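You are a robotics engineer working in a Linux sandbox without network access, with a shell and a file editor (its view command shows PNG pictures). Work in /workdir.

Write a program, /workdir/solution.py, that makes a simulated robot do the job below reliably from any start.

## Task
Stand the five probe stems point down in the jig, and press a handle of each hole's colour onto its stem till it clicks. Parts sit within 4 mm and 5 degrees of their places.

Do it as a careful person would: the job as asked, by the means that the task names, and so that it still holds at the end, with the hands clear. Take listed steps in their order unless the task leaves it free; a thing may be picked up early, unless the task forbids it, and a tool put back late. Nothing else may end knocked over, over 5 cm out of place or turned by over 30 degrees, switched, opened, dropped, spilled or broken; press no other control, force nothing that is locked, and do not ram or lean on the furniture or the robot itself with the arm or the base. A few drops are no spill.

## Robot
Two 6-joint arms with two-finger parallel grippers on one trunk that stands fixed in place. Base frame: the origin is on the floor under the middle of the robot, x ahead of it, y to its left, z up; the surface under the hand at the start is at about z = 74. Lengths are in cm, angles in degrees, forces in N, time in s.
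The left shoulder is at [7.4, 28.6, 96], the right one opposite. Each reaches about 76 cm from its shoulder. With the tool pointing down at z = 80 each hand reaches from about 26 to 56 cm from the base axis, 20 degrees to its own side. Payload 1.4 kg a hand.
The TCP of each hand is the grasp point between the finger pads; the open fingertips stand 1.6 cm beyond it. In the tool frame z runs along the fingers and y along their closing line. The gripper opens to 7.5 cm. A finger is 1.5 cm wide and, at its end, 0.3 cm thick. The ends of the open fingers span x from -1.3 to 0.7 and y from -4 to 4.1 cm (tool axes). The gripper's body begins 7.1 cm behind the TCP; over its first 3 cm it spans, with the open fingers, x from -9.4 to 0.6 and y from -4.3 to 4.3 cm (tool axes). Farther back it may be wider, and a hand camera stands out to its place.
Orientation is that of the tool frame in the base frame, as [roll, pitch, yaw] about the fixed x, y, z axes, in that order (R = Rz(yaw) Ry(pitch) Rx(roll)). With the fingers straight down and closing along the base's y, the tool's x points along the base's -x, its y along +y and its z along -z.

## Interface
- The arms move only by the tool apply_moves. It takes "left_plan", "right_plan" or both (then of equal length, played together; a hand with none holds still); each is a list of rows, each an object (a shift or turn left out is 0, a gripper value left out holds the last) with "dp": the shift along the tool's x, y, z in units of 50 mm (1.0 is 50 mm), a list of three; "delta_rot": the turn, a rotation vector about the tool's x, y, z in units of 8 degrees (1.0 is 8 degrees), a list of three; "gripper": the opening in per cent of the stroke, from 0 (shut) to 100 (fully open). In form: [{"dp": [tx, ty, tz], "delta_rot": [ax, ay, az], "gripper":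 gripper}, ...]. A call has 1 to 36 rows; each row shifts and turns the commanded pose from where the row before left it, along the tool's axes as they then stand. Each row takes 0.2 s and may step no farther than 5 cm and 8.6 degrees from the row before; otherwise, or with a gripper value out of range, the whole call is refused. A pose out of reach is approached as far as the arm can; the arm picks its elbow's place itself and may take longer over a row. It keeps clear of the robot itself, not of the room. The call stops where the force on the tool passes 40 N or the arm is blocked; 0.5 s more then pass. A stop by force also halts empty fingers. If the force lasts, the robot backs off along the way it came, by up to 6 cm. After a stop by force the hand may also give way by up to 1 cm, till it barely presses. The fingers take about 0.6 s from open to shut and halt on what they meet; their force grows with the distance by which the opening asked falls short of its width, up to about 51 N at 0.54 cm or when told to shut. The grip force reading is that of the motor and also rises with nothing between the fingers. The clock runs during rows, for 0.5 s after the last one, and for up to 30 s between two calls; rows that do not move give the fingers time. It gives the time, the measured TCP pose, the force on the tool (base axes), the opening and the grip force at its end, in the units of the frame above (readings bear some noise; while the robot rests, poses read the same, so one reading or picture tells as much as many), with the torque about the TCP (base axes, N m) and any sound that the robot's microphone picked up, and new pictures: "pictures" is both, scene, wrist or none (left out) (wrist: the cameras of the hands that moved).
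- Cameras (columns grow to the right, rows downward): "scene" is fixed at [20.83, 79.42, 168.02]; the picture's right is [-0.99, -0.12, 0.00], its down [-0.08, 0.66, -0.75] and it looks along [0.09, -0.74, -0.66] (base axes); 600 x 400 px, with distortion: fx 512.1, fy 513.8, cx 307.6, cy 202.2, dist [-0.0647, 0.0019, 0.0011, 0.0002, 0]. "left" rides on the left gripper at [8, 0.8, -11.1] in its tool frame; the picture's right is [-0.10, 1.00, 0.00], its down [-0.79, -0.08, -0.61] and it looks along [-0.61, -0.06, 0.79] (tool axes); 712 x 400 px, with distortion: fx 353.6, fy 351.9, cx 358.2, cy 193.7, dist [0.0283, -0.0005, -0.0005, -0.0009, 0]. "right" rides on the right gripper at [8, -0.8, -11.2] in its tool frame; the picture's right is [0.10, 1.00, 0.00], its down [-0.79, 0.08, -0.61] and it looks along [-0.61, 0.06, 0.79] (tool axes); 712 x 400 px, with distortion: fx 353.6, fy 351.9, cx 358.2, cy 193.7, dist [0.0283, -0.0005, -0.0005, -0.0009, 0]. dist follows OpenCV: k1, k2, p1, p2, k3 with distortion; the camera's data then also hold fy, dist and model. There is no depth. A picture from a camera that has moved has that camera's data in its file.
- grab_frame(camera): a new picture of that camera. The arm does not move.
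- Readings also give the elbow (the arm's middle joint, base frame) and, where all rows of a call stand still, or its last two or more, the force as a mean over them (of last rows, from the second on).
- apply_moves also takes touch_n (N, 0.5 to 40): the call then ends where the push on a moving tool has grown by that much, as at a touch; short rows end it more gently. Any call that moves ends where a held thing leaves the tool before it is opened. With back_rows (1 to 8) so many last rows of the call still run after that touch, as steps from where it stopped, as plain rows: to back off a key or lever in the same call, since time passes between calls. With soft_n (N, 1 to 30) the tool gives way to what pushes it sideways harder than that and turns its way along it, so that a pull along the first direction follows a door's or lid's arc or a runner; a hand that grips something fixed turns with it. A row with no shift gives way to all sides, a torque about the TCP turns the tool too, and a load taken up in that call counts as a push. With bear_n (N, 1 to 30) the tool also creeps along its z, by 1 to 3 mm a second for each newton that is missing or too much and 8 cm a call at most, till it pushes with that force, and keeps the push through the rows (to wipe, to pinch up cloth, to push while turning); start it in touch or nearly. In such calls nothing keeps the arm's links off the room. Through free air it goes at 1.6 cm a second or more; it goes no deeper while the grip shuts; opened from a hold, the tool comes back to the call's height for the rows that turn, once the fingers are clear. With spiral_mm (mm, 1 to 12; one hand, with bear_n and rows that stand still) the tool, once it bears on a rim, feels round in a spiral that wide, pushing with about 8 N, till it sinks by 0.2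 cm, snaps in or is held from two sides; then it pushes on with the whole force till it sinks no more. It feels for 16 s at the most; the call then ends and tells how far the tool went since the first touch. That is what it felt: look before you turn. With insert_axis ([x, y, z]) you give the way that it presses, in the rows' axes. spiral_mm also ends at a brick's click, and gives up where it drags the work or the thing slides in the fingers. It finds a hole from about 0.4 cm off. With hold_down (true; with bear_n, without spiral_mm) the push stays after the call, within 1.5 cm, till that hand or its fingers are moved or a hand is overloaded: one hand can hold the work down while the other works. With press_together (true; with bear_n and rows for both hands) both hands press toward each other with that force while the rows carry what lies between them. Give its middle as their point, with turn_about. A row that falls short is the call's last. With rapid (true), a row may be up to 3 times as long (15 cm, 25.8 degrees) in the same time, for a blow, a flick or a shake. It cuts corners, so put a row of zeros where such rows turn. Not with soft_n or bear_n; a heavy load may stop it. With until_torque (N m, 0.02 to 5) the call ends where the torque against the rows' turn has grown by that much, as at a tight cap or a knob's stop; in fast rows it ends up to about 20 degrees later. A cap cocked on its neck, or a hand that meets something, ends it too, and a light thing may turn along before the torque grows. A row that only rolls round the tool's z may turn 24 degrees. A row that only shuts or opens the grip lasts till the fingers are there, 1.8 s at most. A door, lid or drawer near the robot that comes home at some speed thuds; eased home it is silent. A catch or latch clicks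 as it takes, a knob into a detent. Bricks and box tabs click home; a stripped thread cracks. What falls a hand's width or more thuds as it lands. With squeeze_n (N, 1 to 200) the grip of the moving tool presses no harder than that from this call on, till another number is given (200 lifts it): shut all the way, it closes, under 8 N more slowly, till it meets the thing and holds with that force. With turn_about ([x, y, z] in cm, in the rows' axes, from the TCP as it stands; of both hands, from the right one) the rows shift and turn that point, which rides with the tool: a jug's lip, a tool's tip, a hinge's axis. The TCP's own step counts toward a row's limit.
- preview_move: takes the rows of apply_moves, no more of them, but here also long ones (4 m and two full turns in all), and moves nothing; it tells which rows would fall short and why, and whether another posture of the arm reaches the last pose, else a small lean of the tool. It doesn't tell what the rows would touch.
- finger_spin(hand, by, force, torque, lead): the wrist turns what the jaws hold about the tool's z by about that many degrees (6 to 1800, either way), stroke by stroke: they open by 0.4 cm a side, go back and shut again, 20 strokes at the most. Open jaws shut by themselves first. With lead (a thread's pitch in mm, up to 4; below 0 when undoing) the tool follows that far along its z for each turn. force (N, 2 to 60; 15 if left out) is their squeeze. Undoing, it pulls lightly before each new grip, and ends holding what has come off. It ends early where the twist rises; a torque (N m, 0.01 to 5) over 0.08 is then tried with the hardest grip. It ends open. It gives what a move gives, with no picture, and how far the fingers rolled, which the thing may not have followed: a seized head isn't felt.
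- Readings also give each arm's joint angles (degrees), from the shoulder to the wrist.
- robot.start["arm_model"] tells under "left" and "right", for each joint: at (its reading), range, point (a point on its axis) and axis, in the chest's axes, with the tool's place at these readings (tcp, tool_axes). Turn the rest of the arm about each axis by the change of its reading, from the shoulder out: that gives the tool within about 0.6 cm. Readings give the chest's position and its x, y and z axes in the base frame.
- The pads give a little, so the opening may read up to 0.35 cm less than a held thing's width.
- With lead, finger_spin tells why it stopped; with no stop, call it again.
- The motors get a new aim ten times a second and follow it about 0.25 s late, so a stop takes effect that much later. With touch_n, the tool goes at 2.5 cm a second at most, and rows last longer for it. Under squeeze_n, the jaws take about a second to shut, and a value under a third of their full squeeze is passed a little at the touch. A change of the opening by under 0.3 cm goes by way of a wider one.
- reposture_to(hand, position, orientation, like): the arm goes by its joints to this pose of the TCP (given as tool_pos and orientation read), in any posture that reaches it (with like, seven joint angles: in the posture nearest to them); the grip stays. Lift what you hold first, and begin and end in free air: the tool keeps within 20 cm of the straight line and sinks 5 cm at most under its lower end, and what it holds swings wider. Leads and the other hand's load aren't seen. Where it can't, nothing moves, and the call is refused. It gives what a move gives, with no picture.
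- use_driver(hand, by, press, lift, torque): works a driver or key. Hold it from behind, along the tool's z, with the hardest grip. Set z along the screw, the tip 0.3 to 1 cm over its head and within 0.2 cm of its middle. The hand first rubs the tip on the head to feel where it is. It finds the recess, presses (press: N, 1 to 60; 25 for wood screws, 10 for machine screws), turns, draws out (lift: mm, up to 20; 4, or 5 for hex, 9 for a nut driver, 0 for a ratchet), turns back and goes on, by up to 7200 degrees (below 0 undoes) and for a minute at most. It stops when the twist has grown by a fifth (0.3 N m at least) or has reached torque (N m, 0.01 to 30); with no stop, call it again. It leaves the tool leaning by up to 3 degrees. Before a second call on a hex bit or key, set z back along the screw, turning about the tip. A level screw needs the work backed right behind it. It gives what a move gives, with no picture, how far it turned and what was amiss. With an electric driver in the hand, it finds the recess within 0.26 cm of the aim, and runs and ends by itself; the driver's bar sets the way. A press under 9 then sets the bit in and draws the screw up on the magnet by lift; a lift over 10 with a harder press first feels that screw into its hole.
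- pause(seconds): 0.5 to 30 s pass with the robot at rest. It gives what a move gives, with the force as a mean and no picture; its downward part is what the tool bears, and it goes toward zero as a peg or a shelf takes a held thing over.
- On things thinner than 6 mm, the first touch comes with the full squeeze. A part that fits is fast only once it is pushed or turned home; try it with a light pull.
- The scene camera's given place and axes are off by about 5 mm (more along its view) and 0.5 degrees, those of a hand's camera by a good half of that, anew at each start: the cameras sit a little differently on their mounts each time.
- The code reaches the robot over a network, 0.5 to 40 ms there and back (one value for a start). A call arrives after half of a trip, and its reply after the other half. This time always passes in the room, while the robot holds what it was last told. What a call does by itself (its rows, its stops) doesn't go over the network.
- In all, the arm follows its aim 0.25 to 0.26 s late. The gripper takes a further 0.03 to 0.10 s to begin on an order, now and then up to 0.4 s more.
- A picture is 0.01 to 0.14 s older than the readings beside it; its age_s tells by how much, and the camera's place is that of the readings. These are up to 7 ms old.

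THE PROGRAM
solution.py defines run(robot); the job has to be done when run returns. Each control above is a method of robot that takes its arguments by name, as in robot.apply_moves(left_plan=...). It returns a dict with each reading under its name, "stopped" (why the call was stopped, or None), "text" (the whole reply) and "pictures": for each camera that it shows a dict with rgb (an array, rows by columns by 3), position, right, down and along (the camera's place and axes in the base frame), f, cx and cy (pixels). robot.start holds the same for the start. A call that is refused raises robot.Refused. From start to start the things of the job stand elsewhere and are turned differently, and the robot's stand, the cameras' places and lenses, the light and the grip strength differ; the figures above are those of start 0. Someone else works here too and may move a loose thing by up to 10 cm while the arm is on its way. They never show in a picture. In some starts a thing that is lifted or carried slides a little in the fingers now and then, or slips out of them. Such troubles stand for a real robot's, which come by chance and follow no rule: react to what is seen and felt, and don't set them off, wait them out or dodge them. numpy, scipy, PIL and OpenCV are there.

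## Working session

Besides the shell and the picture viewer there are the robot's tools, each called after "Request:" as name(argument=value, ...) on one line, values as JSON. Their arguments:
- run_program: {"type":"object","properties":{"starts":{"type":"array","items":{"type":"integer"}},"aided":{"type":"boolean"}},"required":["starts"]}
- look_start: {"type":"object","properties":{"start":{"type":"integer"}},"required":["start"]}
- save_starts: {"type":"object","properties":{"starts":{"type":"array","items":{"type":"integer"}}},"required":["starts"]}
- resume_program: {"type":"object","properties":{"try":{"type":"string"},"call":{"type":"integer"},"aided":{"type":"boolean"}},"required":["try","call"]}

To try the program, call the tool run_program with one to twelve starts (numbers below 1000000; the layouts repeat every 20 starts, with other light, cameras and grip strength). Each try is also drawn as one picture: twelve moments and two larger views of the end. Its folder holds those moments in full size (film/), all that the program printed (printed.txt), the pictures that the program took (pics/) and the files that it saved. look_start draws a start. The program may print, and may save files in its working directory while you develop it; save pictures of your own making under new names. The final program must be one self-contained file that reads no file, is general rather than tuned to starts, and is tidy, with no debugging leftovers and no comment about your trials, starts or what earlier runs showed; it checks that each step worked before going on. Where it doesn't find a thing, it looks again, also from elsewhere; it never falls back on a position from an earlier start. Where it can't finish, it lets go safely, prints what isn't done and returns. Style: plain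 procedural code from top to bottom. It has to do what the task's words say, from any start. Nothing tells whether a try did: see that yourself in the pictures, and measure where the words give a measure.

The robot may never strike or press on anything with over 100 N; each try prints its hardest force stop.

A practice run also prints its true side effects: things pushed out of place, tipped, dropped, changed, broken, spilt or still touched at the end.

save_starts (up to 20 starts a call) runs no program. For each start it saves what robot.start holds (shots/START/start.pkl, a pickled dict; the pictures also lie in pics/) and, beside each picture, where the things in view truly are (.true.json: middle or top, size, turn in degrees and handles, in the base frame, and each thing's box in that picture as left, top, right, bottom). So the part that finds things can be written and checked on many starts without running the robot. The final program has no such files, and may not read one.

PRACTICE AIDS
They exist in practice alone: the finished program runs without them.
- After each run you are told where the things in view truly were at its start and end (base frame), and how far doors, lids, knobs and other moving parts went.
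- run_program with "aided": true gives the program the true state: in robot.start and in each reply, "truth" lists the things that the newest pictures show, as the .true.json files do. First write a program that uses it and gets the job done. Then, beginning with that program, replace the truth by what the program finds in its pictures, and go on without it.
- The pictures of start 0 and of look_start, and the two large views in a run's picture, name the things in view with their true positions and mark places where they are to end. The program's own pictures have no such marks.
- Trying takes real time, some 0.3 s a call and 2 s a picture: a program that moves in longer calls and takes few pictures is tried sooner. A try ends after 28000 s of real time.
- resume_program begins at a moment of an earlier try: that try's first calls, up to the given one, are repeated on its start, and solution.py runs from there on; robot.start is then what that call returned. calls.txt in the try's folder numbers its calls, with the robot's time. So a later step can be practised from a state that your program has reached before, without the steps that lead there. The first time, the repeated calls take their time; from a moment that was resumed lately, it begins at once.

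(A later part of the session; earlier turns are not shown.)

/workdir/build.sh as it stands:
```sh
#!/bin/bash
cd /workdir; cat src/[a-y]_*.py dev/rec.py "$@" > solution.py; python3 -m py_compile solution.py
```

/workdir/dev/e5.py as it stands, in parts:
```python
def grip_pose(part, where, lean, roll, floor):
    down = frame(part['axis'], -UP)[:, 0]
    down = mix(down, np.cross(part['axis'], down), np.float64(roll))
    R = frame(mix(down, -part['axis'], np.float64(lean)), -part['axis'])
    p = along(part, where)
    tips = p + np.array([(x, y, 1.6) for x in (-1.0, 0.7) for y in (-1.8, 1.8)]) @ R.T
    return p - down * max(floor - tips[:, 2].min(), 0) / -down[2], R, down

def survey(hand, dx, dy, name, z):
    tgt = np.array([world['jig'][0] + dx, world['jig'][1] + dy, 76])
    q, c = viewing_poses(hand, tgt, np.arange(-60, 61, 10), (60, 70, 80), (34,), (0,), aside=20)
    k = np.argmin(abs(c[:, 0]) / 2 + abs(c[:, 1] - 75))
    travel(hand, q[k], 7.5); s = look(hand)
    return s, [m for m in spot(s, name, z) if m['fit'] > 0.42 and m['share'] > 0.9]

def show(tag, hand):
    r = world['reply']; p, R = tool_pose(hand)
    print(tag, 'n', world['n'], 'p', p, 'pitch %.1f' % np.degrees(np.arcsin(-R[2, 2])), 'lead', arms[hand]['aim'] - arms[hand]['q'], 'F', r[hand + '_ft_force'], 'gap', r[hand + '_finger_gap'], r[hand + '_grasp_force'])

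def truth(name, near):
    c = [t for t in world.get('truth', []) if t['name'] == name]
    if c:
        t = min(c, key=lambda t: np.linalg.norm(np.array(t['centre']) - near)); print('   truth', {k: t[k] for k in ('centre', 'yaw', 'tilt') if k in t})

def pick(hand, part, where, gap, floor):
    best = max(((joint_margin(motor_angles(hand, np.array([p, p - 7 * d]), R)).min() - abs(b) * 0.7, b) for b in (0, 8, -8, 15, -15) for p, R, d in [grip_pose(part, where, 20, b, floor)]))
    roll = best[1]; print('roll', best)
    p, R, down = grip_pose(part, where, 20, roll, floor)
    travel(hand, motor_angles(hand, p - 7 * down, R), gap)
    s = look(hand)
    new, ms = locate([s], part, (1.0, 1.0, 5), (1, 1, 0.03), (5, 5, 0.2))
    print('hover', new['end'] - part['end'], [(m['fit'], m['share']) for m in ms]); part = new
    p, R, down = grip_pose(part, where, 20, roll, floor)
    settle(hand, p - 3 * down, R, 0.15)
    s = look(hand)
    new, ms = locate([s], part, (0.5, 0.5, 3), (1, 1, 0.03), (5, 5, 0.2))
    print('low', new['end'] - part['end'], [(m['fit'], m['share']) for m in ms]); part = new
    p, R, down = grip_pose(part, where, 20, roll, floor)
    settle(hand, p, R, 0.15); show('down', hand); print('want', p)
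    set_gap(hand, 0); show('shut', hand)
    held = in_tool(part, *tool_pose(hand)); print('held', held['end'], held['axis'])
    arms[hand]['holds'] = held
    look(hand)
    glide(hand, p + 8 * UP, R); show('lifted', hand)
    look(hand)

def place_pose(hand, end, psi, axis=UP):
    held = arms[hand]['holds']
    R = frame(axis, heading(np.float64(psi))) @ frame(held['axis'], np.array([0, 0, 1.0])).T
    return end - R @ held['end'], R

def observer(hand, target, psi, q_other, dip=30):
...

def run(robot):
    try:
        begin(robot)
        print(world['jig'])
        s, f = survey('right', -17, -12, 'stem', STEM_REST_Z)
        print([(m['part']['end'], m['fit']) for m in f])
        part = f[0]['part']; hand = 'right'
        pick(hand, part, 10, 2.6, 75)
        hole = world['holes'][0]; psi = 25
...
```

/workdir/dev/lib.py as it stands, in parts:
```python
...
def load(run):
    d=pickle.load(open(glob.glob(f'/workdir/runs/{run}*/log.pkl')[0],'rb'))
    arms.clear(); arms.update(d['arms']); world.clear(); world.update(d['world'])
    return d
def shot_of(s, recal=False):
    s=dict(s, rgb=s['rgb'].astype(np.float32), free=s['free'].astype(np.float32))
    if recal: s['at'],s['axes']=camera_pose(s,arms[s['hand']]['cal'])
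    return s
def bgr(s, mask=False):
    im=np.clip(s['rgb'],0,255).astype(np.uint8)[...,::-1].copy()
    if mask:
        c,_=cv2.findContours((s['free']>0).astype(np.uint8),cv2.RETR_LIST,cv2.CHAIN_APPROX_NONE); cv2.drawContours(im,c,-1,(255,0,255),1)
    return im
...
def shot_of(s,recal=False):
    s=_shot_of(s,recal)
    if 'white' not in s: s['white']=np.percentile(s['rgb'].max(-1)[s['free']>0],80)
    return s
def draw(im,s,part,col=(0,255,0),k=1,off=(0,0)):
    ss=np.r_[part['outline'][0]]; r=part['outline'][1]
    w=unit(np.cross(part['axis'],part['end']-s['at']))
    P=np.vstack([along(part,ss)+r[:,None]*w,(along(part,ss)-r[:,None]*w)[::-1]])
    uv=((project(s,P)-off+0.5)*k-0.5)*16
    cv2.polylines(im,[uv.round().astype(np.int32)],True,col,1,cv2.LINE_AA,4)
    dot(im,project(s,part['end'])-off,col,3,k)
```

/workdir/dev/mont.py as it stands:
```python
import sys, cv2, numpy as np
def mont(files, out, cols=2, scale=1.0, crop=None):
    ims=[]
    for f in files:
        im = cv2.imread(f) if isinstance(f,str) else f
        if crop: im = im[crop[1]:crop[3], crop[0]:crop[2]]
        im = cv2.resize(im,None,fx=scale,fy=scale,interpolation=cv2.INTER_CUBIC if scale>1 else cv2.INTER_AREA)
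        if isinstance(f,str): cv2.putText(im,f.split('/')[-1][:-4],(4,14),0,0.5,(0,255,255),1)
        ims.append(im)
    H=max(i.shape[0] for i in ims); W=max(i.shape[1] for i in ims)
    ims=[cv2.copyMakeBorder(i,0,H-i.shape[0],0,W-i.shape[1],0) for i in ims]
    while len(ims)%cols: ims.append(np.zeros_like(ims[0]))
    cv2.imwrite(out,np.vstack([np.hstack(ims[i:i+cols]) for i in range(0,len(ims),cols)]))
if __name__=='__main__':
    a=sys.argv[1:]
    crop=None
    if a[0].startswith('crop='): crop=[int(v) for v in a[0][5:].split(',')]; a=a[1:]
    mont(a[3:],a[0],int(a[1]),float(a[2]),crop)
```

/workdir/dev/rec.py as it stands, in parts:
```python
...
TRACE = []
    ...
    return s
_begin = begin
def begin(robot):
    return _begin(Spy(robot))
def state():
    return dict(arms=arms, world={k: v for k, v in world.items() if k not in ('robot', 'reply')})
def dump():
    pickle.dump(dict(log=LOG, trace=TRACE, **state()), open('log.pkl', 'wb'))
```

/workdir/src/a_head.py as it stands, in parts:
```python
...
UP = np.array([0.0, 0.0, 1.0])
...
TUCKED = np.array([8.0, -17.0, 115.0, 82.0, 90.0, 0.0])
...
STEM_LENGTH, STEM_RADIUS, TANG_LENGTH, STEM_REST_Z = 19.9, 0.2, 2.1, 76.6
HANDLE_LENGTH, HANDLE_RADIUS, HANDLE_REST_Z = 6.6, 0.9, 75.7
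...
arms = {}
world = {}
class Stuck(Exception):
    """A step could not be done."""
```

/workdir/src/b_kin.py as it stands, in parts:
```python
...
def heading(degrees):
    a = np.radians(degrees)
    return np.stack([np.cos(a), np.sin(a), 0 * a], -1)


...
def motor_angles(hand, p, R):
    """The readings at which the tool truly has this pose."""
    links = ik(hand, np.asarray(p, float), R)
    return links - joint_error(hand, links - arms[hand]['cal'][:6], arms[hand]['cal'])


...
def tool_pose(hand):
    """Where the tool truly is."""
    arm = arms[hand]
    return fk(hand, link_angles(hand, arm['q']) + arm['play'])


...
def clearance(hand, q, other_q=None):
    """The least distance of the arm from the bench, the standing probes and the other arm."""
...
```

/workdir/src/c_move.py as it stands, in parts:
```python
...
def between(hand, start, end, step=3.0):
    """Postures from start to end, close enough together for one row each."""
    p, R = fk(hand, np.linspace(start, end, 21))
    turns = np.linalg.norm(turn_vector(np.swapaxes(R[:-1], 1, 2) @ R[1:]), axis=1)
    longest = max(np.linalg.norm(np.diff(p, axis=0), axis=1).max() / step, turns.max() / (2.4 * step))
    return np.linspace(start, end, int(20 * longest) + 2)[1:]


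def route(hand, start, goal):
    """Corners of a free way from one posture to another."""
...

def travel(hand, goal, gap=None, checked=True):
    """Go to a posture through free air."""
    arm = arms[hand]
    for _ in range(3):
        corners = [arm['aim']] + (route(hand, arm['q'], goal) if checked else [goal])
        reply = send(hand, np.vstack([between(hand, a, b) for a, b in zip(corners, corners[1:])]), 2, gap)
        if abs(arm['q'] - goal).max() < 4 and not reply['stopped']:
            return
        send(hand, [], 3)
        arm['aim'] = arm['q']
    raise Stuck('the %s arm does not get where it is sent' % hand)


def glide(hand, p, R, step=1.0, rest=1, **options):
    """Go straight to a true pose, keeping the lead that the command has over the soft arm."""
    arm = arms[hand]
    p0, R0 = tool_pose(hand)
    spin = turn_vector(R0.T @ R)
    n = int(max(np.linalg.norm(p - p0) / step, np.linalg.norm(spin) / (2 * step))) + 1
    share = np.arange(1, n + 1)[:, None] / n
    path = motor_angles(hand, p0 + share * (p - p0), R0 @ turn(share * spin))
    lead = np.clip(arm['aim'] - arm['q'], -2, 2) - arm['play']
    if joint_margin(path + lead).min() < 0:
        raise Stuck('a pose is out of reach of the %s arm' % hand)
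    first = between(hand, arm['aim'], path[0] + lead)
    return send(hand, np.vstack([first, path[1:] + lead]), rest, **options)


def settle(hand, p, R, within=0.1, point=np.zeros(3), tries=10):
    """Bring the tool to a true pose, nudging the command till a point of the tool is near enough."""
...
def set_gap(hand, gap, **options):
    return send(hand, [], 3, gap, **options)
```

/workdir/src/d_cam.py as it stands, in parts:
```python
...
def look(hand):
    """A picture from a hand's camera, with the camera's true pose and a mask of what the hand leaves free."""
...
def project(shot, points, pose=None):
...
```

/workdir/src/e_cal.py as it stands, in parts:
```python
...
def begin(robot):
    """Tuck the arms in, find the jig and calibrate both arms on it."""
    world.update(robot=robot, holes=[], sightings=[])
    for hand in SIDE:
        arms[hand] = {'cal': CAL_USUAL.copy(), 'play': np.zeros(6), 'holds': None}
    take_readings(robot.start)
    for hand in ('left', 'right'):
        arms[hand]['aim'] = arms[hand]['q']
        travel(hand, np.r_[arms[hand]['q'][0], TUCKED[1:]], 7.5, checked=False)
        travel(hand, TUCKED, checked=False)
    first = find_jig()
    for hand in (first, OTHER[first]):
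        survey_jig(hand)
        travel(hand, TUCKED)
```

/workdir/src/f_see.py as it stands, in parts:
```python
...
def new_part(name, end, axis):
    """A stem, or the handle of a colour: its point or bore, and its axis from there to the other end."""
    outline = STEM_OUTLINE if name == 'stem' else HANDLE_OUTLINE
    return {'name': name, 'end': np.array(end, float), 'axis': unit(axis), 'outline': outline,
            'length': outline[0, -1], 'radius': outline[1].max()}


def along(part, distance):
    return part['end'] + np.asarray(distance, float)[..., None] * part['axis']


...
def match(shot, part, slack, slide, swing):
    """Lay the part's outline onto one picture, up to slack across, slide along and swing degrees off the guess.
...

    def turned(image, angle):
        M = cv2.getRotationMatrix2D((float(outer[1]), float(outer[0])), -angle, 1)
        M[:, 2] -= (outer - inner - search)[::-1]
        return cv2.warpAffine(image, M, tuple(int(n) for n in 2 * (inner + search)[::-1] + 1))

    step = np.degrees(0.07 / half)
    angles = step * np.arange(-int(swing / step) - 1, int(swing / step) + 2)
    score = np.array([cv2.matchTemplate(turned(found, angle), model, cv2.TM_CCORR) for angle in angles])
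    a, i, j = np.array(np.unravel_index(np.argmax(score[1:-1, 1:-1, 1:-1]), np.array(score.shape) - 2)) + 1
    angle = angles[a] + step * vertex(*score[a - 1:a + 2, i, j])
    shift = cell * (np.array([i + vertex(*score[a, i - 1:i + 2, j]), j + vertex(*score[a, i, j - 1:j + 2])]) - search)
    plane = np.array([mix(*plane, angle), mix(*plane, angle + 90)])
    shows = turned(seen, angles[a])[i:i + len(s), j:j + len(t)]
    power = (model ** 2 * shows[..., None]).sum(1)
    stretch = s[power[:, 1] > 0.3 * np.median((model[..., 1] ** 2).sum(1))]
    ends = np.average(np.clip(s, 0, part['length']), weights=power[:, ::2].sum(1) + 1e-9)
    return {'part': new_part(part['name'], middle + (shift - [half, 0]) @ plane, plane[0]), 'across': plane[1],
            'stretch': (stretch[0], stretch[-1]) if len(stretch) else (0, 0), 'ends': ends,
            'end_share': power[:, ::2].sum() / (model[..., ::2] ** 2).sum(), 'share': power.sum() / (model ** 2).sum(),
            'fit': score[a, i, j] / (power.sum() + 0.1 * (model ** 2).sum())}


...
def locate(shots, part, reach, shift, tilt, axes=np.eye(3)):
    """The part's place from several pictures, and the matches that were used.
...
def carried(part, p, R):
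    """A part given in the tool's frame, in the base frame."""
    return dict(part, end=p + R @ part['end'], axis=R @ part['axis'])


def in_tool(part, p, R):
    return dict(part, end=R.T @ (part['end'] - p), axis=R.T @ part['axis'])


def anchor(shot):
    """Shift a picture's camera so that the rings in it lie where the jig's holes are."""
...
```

View /workdir/v/a.png

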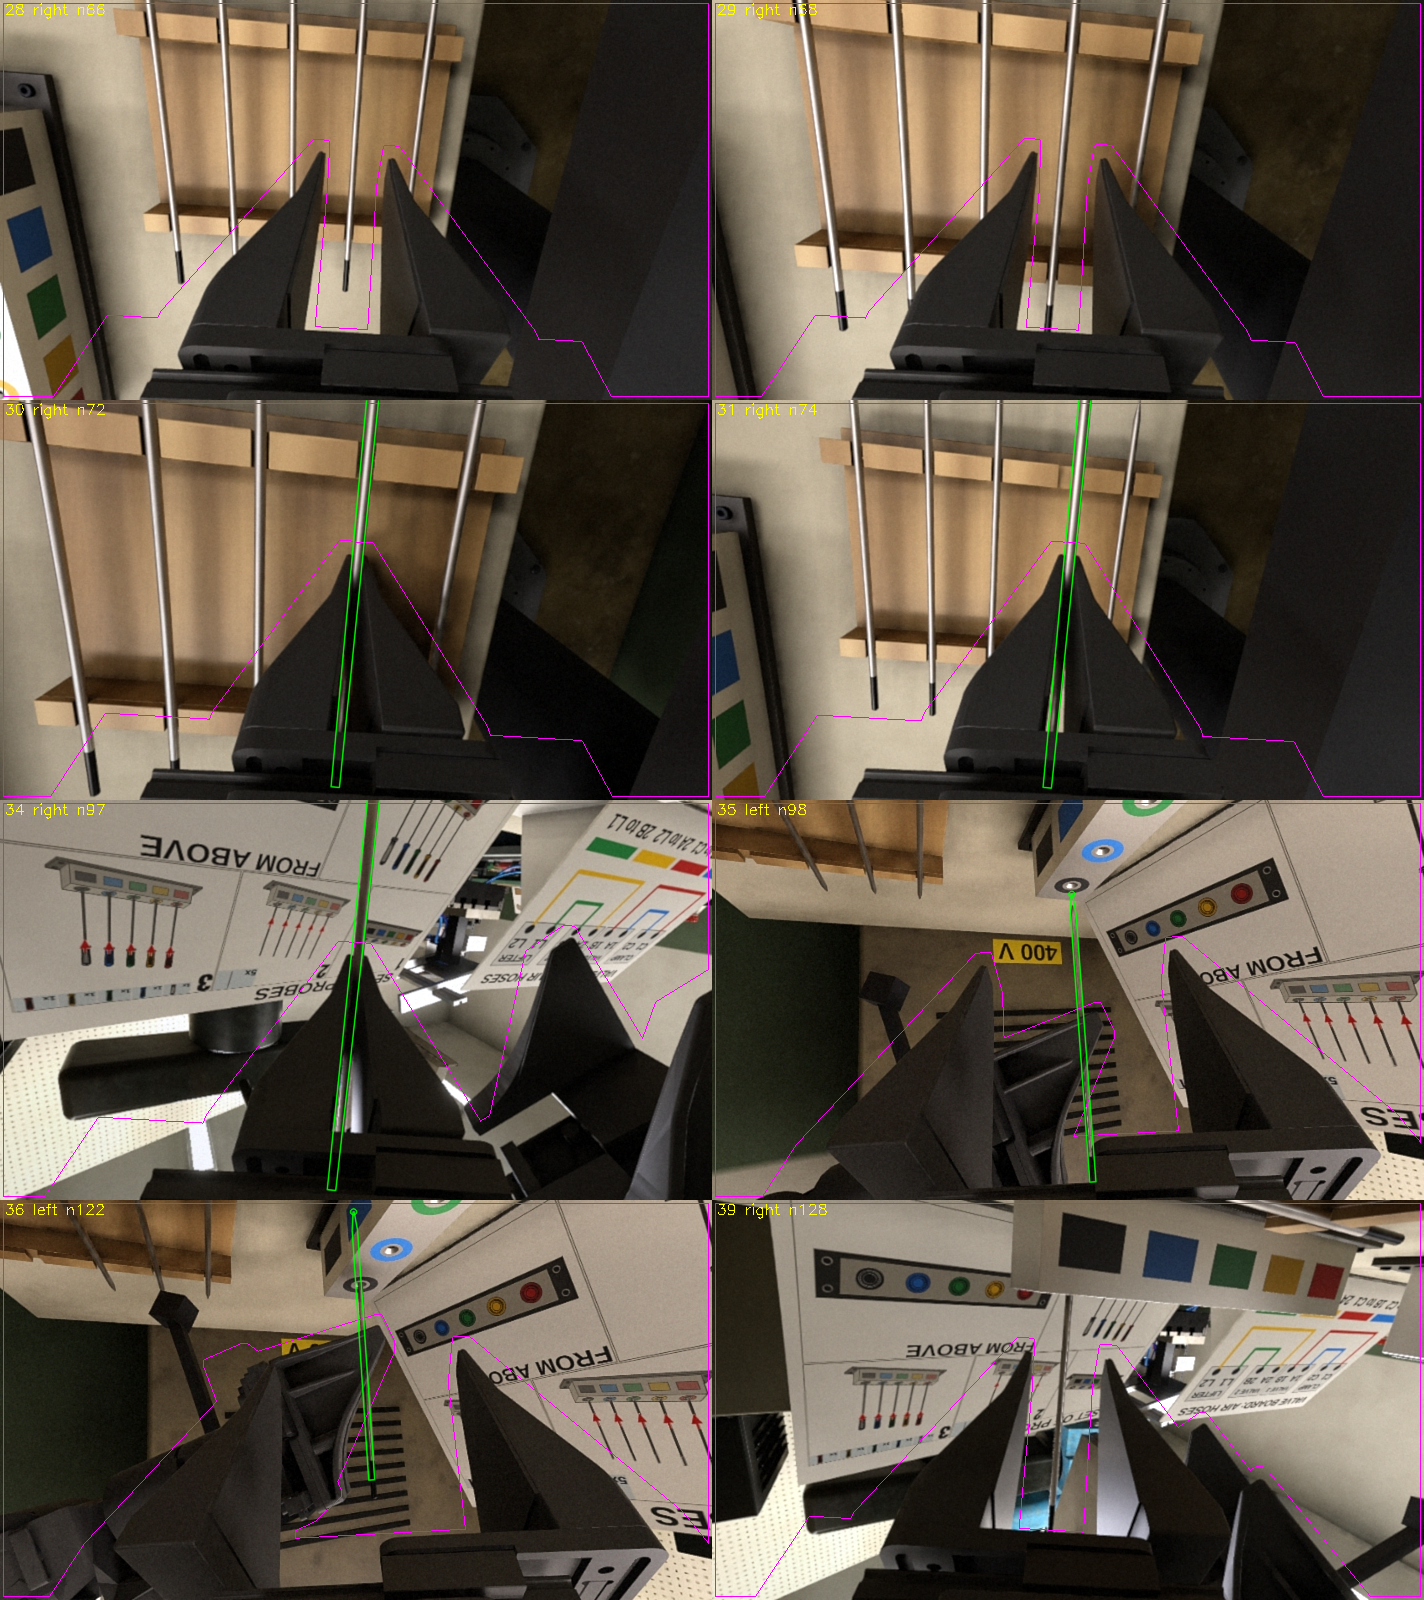

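```bash
cd /workdir && python3 - <<'E'
s=open('src/f_see.py').read()
s=s.replace('''    score = np.array([cv2.matchTemplate(turned(found, angle), model, cv2.TM_CCORR) for angle in angles])
''','''    energy = (model ** 2).sum(-1)
    score = np.array([cv2.matchTemplate(turned(found, angle), model, cv2.TM_CCORR)
                      - 0.3 * cv2.matchTemplate(turned(seen, angle), energy, cv2.TM_CCORR) for angle in angles])
''')
s=s.replace("""'fit': score[a, i, j] / (power.sum() + 0.1 * (model ** 2).sum())}""","""'fit': (score[a, i, j] + 0.3 * power.sum()) / (power.sum() + 0.05 * energy.sum())}""")
open('src/f_see.py','w').write(s)
E
cd dev; cat > t11.py <<'E'
from lib import *
d=load('008_start0')
part=new_part('stem',[25.95,-31.77,76.6],heading(np.float64(89)))
ims=[]
for i in (27,28,29):
    s=shot_of(d['log'][i]); p,ms=locate([s],part,(1,1.5,4),(1,1,0.03),(5,5,0.2)); print(p['end'],p['axis'],[(m['fit'],m['share'],m['end_share'],m['ends']) for m in ms])
for i in (33,35):
    s=shot_of(d['log'][i]); part=carried(s['holds']['right'],*s['tool']['right'])
    m=match(s,part,0.8,2,5); print(m['part']['end']-part['end'],m['fit'],m['share'])
    im=bgr(s); c=project(s,part['end']).astype(int); o=c-[60,40]
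    im=cv2.resize(im[o[1]:o[1]+160,o[0]:o[0]+120],None,fx=4,fy=4,interpolation=cv2.INTER_CUBIC); ims.append(im.copy()); draw(im,s,m['part'],k=4,off=o); ims.append(im)
mont(ims,'/workdir/v/a.png',4,1)
E
python3 t11.py
```

```text
[ 26.06 -31.83  76.6 ] [ 0.02  1.   -0.  ] [(np.float32(0.6264002), np.float32(1.0000001), np.float32(1.0), np.float64(18.464636397551747))]
[ 25.95 -31.78  76.6 ] [ 0.02  1.   -0.  ] [(np.float32(0.59185505), np.float32(0.9236406), np.float32(0.97397697), np.float64(18.903927481946543))]
[ 25.98 -31.69  76.6 ] [0.02 1.   0.  ] [(np.float32(0.5789275), np.float32(0.72142375), np.float32(0.43825346), np.float64(17.66124832498759))]
[0.03 0.01 2.04] 0.46599597 0.22634776
[-0.03 -0.01  0.48] 0.4033152 0.31775597
```

View /workdir/v/a.png

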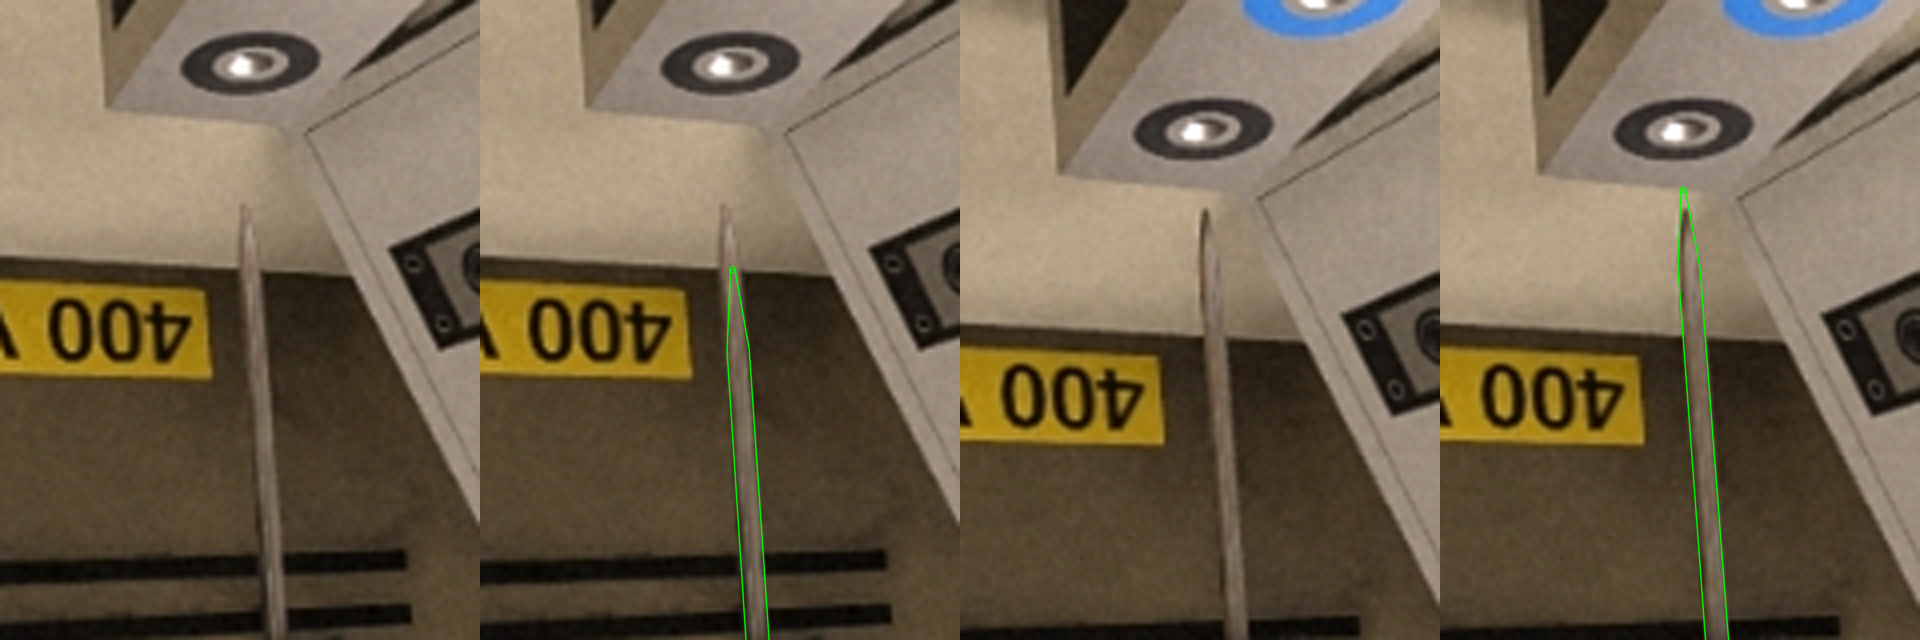

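```bash
cd /workdir && python3 - <<'E'
s=open('dev/e5.py').read()
head=s[:s.index('def run(robot)')]
open('dev/x.py','w').write(head)
open('dev/e6.py','w').write('''
def stand(hand, part, hole, psi):
    pick(hand, part, 10, 2.6, 75)
    p, R = place_pose(hand, hole['at'] + 2 * UP, psi)
    qh = motor_angles(hand, p, R)
    travel(hand, motor_angles(hand, p + 3 * UP, R))
    travel('left', observer(hand, hole['at'] + 2 * UP, psi, qh, 40))
    settle(hand, p, R, 0.1, arms[hand]['holds']['end'])
    shots = [look(hand), anchor(look('left'))]
    pose = tool_pose(hand)
    part, ms = locate(shots, carried(arms[hand]['holds'], *pose), (0.8, 0.1, 6), (0.2, 0.3, 0.2), (5, 2, 5), pose[1])
    arms[hand]['holds'] = in_tool(part, *pose)
    print('seen', part['end'] - hole['at'], part['axis'], 'held', arms[hand]['holds']['end'], arms[hand]['holds']['axis'], [(m['hand'], m['fit'], m['share']) for m in ms])
    settle(hand, *place_pose(hand, hole['at'] + 0.7 * UP, psi), 0.07, arms[hand]['holds']['end'])
    for d in np.arange(0, 7.1, 0.7):
        p, R = place_pose(hand, hole['at'] - d * UP, psi)
        glide(hand, p, R); show('d=%.1f' % d, hand)
        pt = carried(arms[hand]['holds'], *tool_pose(hand))['end'] - hole['at']; print('   point', pt)
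        if pt[2] + d > 1.0: break
    look('left'); truth('probe stem', hole['at'] + 6 * UP)
    arms[hand]['aim'] = arms[hand]['q'] + np.clip(arms[hand]['aim'] - arms[hand]['q'], -9, 9)
    p, R = tool_pose(hand)
    glide(hand, p + 0.3 * UP, R)
    set_gap(hand, 3.0); arms[hand]['holds'] = None
    p, R = tool_pose(hand)
    glide(hand, p - 6 * heading(np.float64(psi)), R)
    hole['top'] = 94.9

def run(robot):
    try:
        begin(robot)
        s, f = survey('right', -17, -12, 'stem', STEM_REST_Z)
        f = [m for m in f if m['part']['end'][0] < 40]
        hole = world['holes'][1]
        stand('right', f[0]['part'], hole, 25)
        travel('left', TUCKED)
        s, f = survey('right', -20, 12, hole['colour'], HANDLE_REST_Z)
        hand = 'right'; psi = 20
        pick(hand, f[0]['part'], 3.9, 3.3, 75.0)
        top = hole['at'] + 15.5 * UP
        p, R = place_pose(hand, top + 1.2 * UP, psi)
        qh = motor_angles(hand, p, R); print(qh, clearance(hand, qh))
        travel(hand, motor_angles(hand, p + 2 * UP, R))
        travel('left', observer(hand, top, psi, qh, 30))
        stem = new_part('stem', hole['at'] - 4.45 * UP, UP)
        settle(hand, p, R, 0.1, arms[hand]['holds']['end'])
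        for k in range(3):
            shots = [look(hand), look('left')]
            pose = tool_pose(hand)
            stem, ms = locate(shots, stem, (0.6, 0.5, 3), (0.3, 0.3, 0.2), (2, 2, 2))
            print('stem top', along(stem, STEM_LENGTH) - hole['at'], stem['axis'], [(m['hand'], m['fit'], m['share']) for m in ms])
            part, ms = locate(shots, carried(arms[hand]['holds'], *pose), (0.6, 0.6, 6), (0.3, 0.3, 0.3), (5, 2, 5), pose[1])
            arms[hand]['holds'] = in_tool(part, *pose)
            top = along(stem, STEM_LENGTH)
            print('seen', part['end'] - top, part['axis'], 'held', arms[hand]['holds']['end'], arms[hand]['holds']['axis'], [(m['hand'], m['fit'], m['share']) for m in ms])
            truth('probe stem', along(stem, 10)); truth(hole['colour'] + ' handle', top)
            settle(hand, *place_pose(hand, top + 0.5 * UP, psi), 0.05, arms[hand]['holds']['end'])
        world['top'] = top
        pickle.dump(state(), open('state.pkl', 'wb')); print('STATE at call', world['n'])
        for d in np.arange(0, 4.1, 0.3):
            p, R = place_pose(hand, top - d * UP, psi)
            glide(hand, p, R); show('d=%.1f' % d, hand)
            pt = carried(arms[hand]['holds'], *tool_pose(hand))['end'] - top; print('   bore', pt)
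            look('left'); truth(hole['colour'] + ' handle', top)
            if pt[2] + d > 1.2: break
    finally:
        dump()
''')
E
./build.sh dev/x.py dev/e6.py
```

```text
(no output)
```

Request:
run_program(starts=[0], aided=true)

```text
start 0: the program crashed; ended at 172 s after 106 calls; force stops 0; side effects: none; picture: runs/009_start0/film.png
truly, at the start (base frame, cm): probe stem middle [23.5, -21.4, 76.6], turned 90.0 degrees; probe stem middle [27.1, -21.6, 76.6], turned 90.0 degrees; probe stem middle [30.7, -21.8, 76.6], turned 90.0 degrees; probe stem middle [34.3, -21.4, 76.6], turned 90.0 degrees; probe stem middle [37.9, -21.6, 76.6], turned 90.0 degrees; red handle middle [36.0, 5.2, 75.7], turned 102.0 degrees; yellow handle middle [29.2, 2.9, 75.7], turned 102.0 degrees; green handle middle [39.4, 6.4, 75.7], turned 102.0 degrees; blue handle middle [25.8, 1.8, 75.7], turned 102.0 degrees; black handle middle [32.6, 4.1, 75.7], turned 102.0 degrees; handle board middle [32.6, 4.1, 74.5], turned -71.0 degrees; red hose plug middle [25.2, 14.9, 74.7], turned 90.0 degrees; blue hose plug middle [33.8, 14.9, 74.7], turned 90.0 degrees; stem rest middle [30.7, -21.6, 75.4], turned -90.0 degrees; yellow hose plug middle [29.5, 18.9, 74.7], turned 90.0 degrees; green hose plug middle [38.1, 18.9, 74.7], turned 90.0 degrees
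truly, at the end (base frame, cm): probe stem middle [22.9, -21.6, 76.6], turned 68.0 degrees; probe stem middle [47.9, -14.7, 84.9], turned -106.0 degrees; probe stem middle [29.9, -22.1, 76.6], turned -1.0 degrees; probe stem middle [33.7, -21.6, 76.6], turned 69.0 degrees; probe stem middle [37.3, -21.9, 76.6], turned 60.0 degrees; red handle middle [36.0, 5.2, 75.7], turned 102.0 degrees; yellow handle middle [29.2, 2.9, 75.7], turned 102.0 degrees; green handle middle [39.4, 6.4, 75.7], turned 102.0 degrees; blue handle middle [25.8, 1.8, 75.7], turned 102.0 degrees; black handle middle [32.6, 4.1, 75.7], turned 102.0 degrees; handle board middle [32.6, 4.1, 74.5], turned -71.0 degrees; red hose plug middle [25.2, 14.9, 74.7], turned 90.0 degrees; yellow hose plug middle [29.5, 18.9, 74.7], turned 90.0 degrees; blue hose plug middle [33.8, 14.9, 74.7], turned 90.0 degrees; green hose plug middle [38.1, 18.9, 74.7], turned 90.0 degrees; stem rest middle [30.1, -21.8, 75.4], turned -91.0 degrees
   0.58 -1.   -0.01 -0.49] F [0.4, -0.9, 3.5] gap 0.3 51.1
   point [-0.02 -0.11 -0.16]
d=0.7 n 87 p [ 47.24 -15.57  88.79] pitch 19.8 lead [ 0.03  0.33  0.58 -1.    0.01 -0.25] F [0.9, -1.0, 3.5] gap 0.3 51.1
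   point [ 0.03 -0.04 -0.68]
d=1.4 n 88 p [ 47.21 -15.55  88.08] pitch 19.8 lead [-0.01  0.37  0.56 -0.98  0.09 -0.07] F [-0.6, 0.0, 3.9] gap 0.3 51.5
   point [ 0.   -0.02 -1.39]
d=2.1 n 89 p [ 47.23 -15.52  87.35] pitch 19.7 lead [ 0.02  0.23  0.52 -0.67  0.28  0.2 ] F [0.6, 0.3, 4.4] gap 0.3 50.9
   point [ 0.04  0.02 -2.11]
d=2.8 n 90 p [ 47.22 -15.55  86.54] pitch 19.9 lead [-0.1  -0.05  0.5  -0.44  0.11  0.37] F [0.9, -0.2, 3.6] gap 0.3 51.4
   point [-0.   -0.03 -2.93]
d=3.5 n 91 p [ 47.19 -15.55  86.06] pitch 19.7 lead [-0.12  0.16  0.36 -0.36  0.15  0.5 ] F [0.6, -0.9, 3.4] gap 0.3 51.0
   point [-0.01 -0.01 -3.41]
d=4.2 n 92 p [ 47.22 -15.56  85.48] pitch 19.7 lead [-0.13  0.65  0.31 -0.66 -0.01  0.48] F [0.3, -0.7, 4.5] gap 0.3 51.1
   point [ 0.02  0.01 -3.98]
d=4.9 n 93 p [ 47.27 -15.55  84.72] pitch 19.6 lead [-0.15  0.84  0.29 -0.56 -0.17  0.35] F [-1.3, -0.2, 4.0] gap 0.3 51.1
   point [ 0.07  0.03 -4.75]
d=5.6 n 94 p [ 47.36 -15.51  84.68] pitch 18.3 lead [-0.05  1.7  -0.16  0.6  -0.15  0.18] F [-4.3, -1.6, 10.1] gap 0.3 51.3
   point [ 0.38  0.14 -4.79]
d=6.3 n 95 p [ 47.62 -15.35  84.59] pitch 16.8 lead [-0.06  2.7  -0.62  3.13 -0.06 -0.32] F [-11.7, -4.6, 14.2] gap 0.3 50.9
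   point [ 0.86  0.44 -4.86]
   truth {'centre': [48.2, -14.6, 84.9], 'yaw': -152.0, 'tilt': 2}
   STOP 101 stopped in row 13 (right hand): the arm was blocked (hand on something outside); the commanded pose is now the measured one
   STOP 103 stopped in row 9 (right hand): the arm was blocked (hand on something outside); the commanded pose is now the measured one
Traceback (most recent call last):
  File "solution.py", line 820, in run
    s, f = survey('right', -20, 12, hole['colour'], HANDLE_REST_Z)
           ~~~~~~^^^^^^^^^^^^^^^^^^^^^^^^^^^^^^^^^^^^^^^^^^^^^^^^^
  File "solution.py", line 736, in survey
    travel(hand, q[k], 7.5); s = look(hand)
    ~~~~~~^^^^^^^^^^^^^^^^^
  File "solution.py", line 258, in travel
    raise Stuck('the %s arm does not get where it is sent' % hand)
<run_path>.Stuck: the right arm does not get where it is sent
```

```bash
cd /workdir; sed 's/np.float32//g' runs/009_start0/printed.txt | cut -c1-250
```

```text
roll (np.float64(39.52139198236529), 0)
hover [-0.08  0.08 -0.  ] [((0.59556615), (0.92472184))]
low [ 0.03  0.08 -0.  ] [((0.57662004), (0.69379795))]
down n 73 p [ 26.24 -21.65  76.78] pitch 70.1 lead [-0.3   0.23  0.59 -0.25  0.24  0.48] F [0.7, 1.2, 2.4] gap 2.55 0.0
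want [ 26.2  -21.72  76.85]
shut n 74 p [ 26.26 -21.64  76.78] pitch 70.1 lead [-0.26  0.2   0.65 -0.3   0.26  0.41] F [0.3, 1.1, 1.7] gap 0.3 50.6
held [9.42 0.1  3.59] [-0.94 -0.   -0.34]
lifted n 76 p [ 25.85 -22.12  84.01] pitch 69.2 lead [-0.15 -1.   -0.55  0.99  0.11  0.61] F [0.4, -1.3, -3.3] gap 0.3 51.1
observer [-65.  22.  26.   0.] [ 39.22  30.04  95.35  13.2   72.21 -20.08]
seen [-0.03  0.03  2.03] [ 0.   -0.02  1.  ] held [9.46 0.19 3.52] [-0.94 -0.02 -0.34] [('right', (0.33364218), (0.14617027)), ('left', (0.44001234), (0.30218035))]
d=0.0 n 86 p [ 47.27 -15.63  89.31] pitch 20.2 lead [ 0.04  0.3   0.58 -1.   -0.01 -0.49] F [0.4, -0.9, 3.5] gap 0.3 51.1
   point [-0.02 -0.11 -0.16]
d=0.7 n 87 p [ 47.24 -15.57  88.79] pitch 19.8 lead [ 0.03  0.33  0.58 -1.    0.01 -0.25] F [0.9, -1.0, 3.5] gap 0.3 51.1
   point [ 0.03 -0.04 -0.68]
d=1.4 n 88 p [ 47.21 -15.55  88.08] pitch 19.8 lead [-0.01  0.37  0.56 -0.98  0.09 -0.07] F [-0.6, 0.0, 3.9] gap 0.3 51.5
   point [ 0.   -0.02 -1.39]
d=2.1 n 89 p [ 47.23 -15.52  87.35] pitch 19.7 lead [ 0.02  0.23  0.52 -0.67  0.28  0.2 ] F [0.6, 0.3, 4.4] gap 0.3 50.9
   point [ 0.04  0.02 -2.11]
d=2.8 n 90 p [ 47.22 -15.55  86.54] pitch 19.9 lead [-0.1  -0.05  0.5  -0.44  0.11  0.37] F [0.9, -0.2, 3.6] gap 0.3 51.4
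   point [-0.   -0.03 -2.93]
d=3.5 n 91 p [ 47.19 -15.55  86.06] pitch 19.7 lead [-0.12  0.16  0.36 -0.36  0.15  0.5 ] F [0.6, -0.9, 3.4] gap 0.3 51.0
   point [-0.01 -0.01 -3.41]
d=4.2 n 92 p [ 47.22 -15.56  85.48] pitch 19.7 lead [-0.13  0.65  0.31 -0.66 -0.01  0.48] F [0.3, -0.7, 4.5] gap 0.3 51.1
   point [ 0.02  0.01 -3.98]
d=4.9 n 93 p [ 47.27 -15.55  84.72] pitch 19.6 lead [-0.15  0.84  0.29 -0.56 -0.17  0.35] F [-1.3, -0.2, 4.0] gap 0.3 51.1
   point [ 0.07  0.03 -4.75]
d=5.6 n 94 p [ 47.36 -15.51  84.68] pitch 18.3 lead [-0.05  1.7  -0.16  0.6  -0.15  0.18] F [-4.3, -1.6, 10.1] gap 0.3 51.3
   point [ 0.38  0.14 -4.79]
d=6.3 n 95 p [ 47.62 -15.35  84.59] pitch 16.8 lead [-0.06  2.7  -0.62  3.13 -0.06 -0.32] F [-11.7, -4.6, 14.2] gap 0.3 50.9
   point [ 0.86  0.44 -4.86]
   truth {'centre': [48.2, -14.6, 84.9], 'yaw': -152.0, 'tilt': 2}
   STOP 101 stopped in row 13 (right hand): the arm was blocked (hand on something outside); the commanded pose is now the measured one
   STOP 103 stopped in row 9 (right hand): the arm was blocked (hand on something outside); the commanded pose is now the measured one
Traceback (most recent call last):
  File "solution.py", line 820, in run
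    s, f = survey('right', -20, 12, hole['colour'], HANDLE_REST_Z)
           ~~~~~~^^^^^^^^^^^^^^^^^^^^^^^^^^^^^^^^^^^^^^^^^^^^^^^^^
  File "solution.py", line 736, in survey
    travel(hand, q[k], 7.5); s = look(hand)
    ~~~~~~^^^^^^^^^^^^^^^^^
  File "solution.py", line 258, in travel
    raise Stuck('the %s arm does not get where it is sent' % hand)
<run_path>.Stuck: the right arm does not get where it is sent
```

View /workdir/runs/009_start0/film.png

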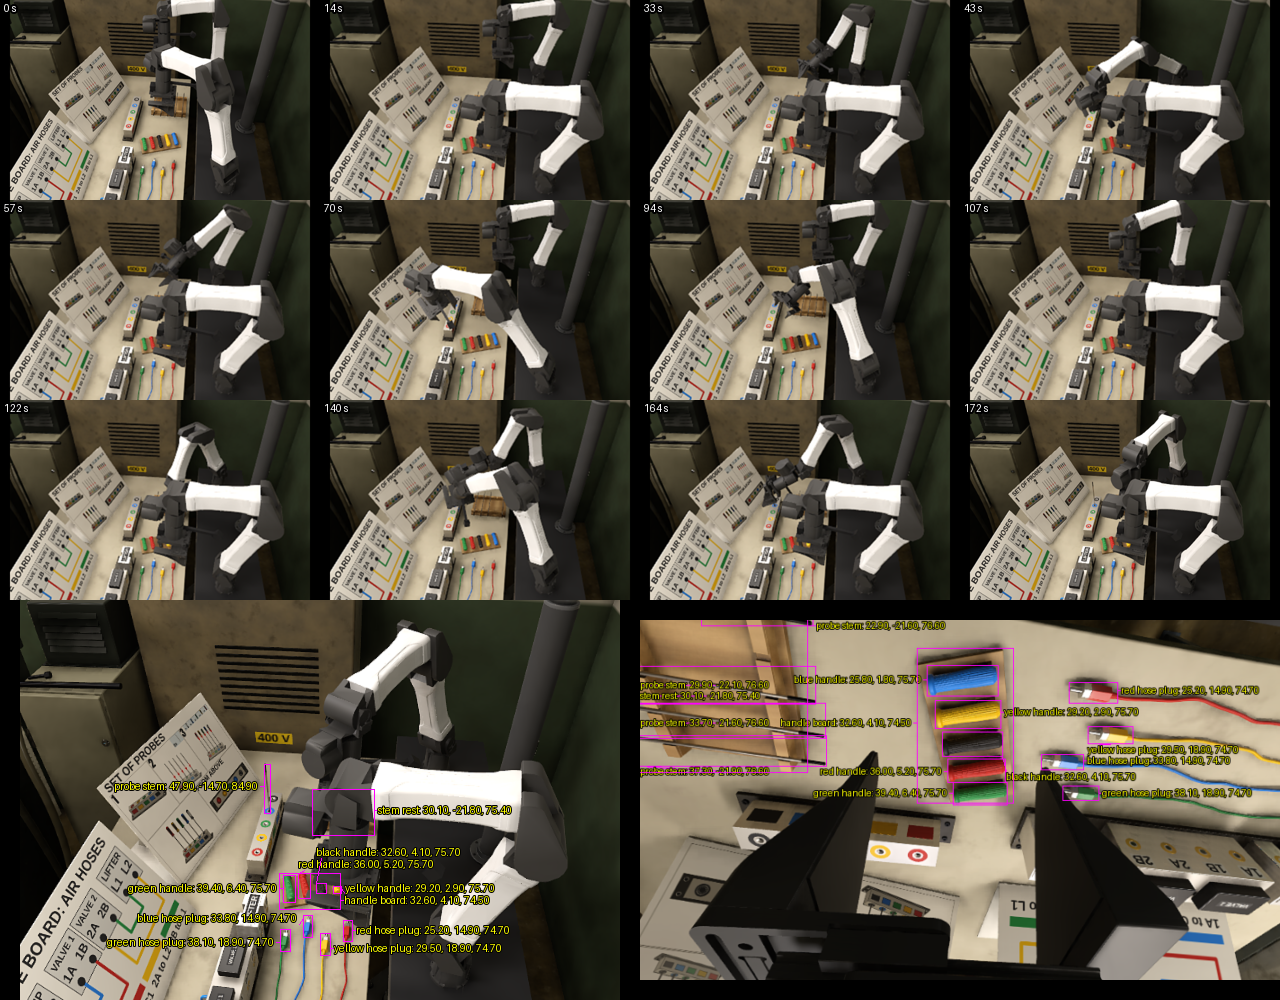

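```bash
cd /workdir/dev; cat > tr.py <<'E'
from lib import *
d=load(sys.argv[1]); a,b=int(sys.argv[2]),int(sys.argv[3]); h=sys.argv[4]
for n,kw,r in d['trace']:
    if a<=n<=b: print(n,r['t'],kw,r[h+'_tool_pos'],r[h+'_orientation'],np.delete(r[h+'_joint angles'],2),'F',r[h+'_ft_force'],'T',r[h+'_ft_torque'],r[h+'_finger_gap'],r['stopped'])
E
python3 tr.py 009_start0 95 105 right;  python3 tr.py 009_start0 99 101 left
```

```text
95 150.2 {} [47.81, -14.42, 85.85] [-176.4, 75.9, -151.3] [ 18.2  26.5 147.2 -69.5  83.4  -2.6] F [-11.7, -4.6, 14.2] T [-0.09, 0.52, -0.04] 0.3 None
97 151.1 {} [47.81, -14.38, 85.9] [-176.4, 76.0, -151.2] [ 18.2  26.3 147.2 -69.4  83.4  -2.6] F [-8.5, -3.2, 6.8] T [-0.04, 0.44, 0.03] 0.3 None
98 152.9 {} [47.82, -14.45, 86.03] [-176.6, 76.2, -151.5] [ 18.2  26.2 147.3 -69.6  83.4  -2.5] F [0.0, -0.7, -0.2] T [0.02, 0.02, -0.01] 3.0 None
99 155.0 {} [42.65, -16.82, 84.39] [-175.3, 78.0, -150.4] [ 16.8  29.9 160.9 -88.7  82.2  -2.7] F [1.8, 2.1, 0.2] T [-0.01, 0.11, -0.08] 3.0 None
100 159.0 {} [42.61, -16.83, 84.37] [-175.2, 77.9, -150.3] [ 16.7  29.9 161.  -88.7  82.1  -2.7] F [1.9, 1.9, 0.5] T [0.01, 0.13, -0.1] 3.0 None
101 162.5 {} [50.16, -9.54, 87.13] [154.6, 59.6, 165.6] [ 26.9  22.5 128.2 -32.8 101.1  19.9] F [-0.1, -2.4, 2.1] T [0.01, 0.05, 0.0] 7.51 stopped in row 13 (right hand): the arm was blocked (hand on something outside); the commanded pose is now the measured one
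102 163.6 {} [50.52, -9.47, 87.55] [153.0, 60.9, 164.7] [ 26.6  22.6 128.5 -34.9 100.5  19.3] F [0.1, -2.9, 1.7] T [0.01, 0.08, 0.0] 7.51 None
103 166.2 {} [49.67, -9.81, 87.36] [177.8, 57.0, 179.6] [ 31.4  22.5 120.3 -16.2 114.2  18.4] F [3.8, -0.3, 0.7] T [0.0, 0.1, 0.1] 7.51 stopped in row 9 (right hand): the arm was blocked (hand on something outside); the commanded pose is now the measured one
104 167.4 {} [49.83, -10.0, 87.39] [177.2, 57.8, 178.8] [ 31.1  22.5 120.9 -17.6 114.2  18.2] F [2.3, 0.2, 1.4] T [-0.05, 0.08, -0.01] 7.51 None
105 171.2 {} [23.19, 1.66, 96.65] [177.3, 3.0, -176.3] [56.3 21.5 81.7 72.9 90.7 52.5] F [0.2, -1.4, -3.5] T [0.02, -0.08, 0.05] 7.47 None
99 155.0 {} [43.29, -4.9, 89.5] [179.6, 44.0, 114.7] [ 39.1  29.3  95.2  14.5  72.5 -19.5] F [-3.7, 2.8, 0.7] T [0.09, 0.08, 0.08] 7.51 None
100 159.0 {} [21.03, 27.35, 99.72] [-179.4, 0.7, 171.3] [  9.2 -17.  115.   81.3  89.4   0.5] F [3.4, -1.1, 1.9] T [-0.05, -0.03, -0.06] 7.51 None
101 162.5 {} [21.0, 27.35, 99.71] [-179.4, 0.6, 171.2] [  9.3 -17.  115.   81.4  89.4   0.5] F [-1.0, -0.2, -0.2] T [-0.02, 0.03, -0.05] 7.51 stopped in row 13 (right hand): the arm was blocked (hand on something outside); the commanded pose is now the measured one
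```

```bash
cd /workdir && python3 - <<'E'
s=open('src/c_move.py').read()
old=s[s.index("def travel("):s.index("def glide(")]
new='''def travel(hand, goal, checked=True):
    """Go to a posture through free air."""
    arm = arms[hand]
    for _ in range(3):
        corners = [arm['aim']] + (route(hand, arm['q'], goal) if checked else [goal])
        reply = send(hand, np.vstack([between(hand, a, b) for a, b in zip(corners, corners[1:])]), 2)
        if abs(arm['q'] - goal).max() < 4 and not reply['stopped']:
            return
        send(hand, [], 3)
    raise Stuck('the %s arm does not get where it is sent' % hand)


'''
s=s.replace(old,new)
open('src/c_move.py','w').write(s)
s=open('src/e_cal.py').read()
s=s.replace("TUCKED[1:]], 7.5, checked=False)","TUCKED[1:]], checked=False)")
open('src/e_cal.py','w').write(s)
s=open('dev/rec.py').read()
s=s.replace("_begin = begin","""_send = send
AIMS = []
def send(hand, *a, **k):
    r = _send(hand, *a, **k)
    AIMS.append((world['n'], hand, arms[hand]['aim'], arms[hand]['q'], r[hand + '_ft_force'], r[hand + '_ft_torque']))
    return r
_begin = begin""").replace("trace=TRACE,","trace=TRACE, aims=AIMS,")
open('dev/rec.py','w').write(s)
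s=open('dev/x.py').read()
s=s.replace("travel(hand, q[k], 7.5); s","travel(hand, q[k]); set_gap(hand, 7.5); s").replace("travel(hand, motor_angles(hand, p - 7 * down, R), gap)","travel(hand, motor_angles(hand, p - 7 * down, R)); set_gap(hand, gap)")
s=s.replace("p = along(part, where)\n","p = along(part, where) - 0.4 * down\n")
open('dev/x.py','w').write(s)
s=open('dev/e6.py').read()
s=s.replace("glide(hand, p - 6 * heading(np.float64(psi)), R)","glide(hand, p - 4 * heading(np.float64(psi)) + 4 * UP, R)").replace("pt[2] + d > 1.0","pt[2] + d > 0.5").replace("pick(hand, part, 10,","pick(hand, part, 9.5,")
open('dev/e6.py','w').write(s)
E
./build.sh dev/x.py dev/e6.py
```

```text
(no output)
```

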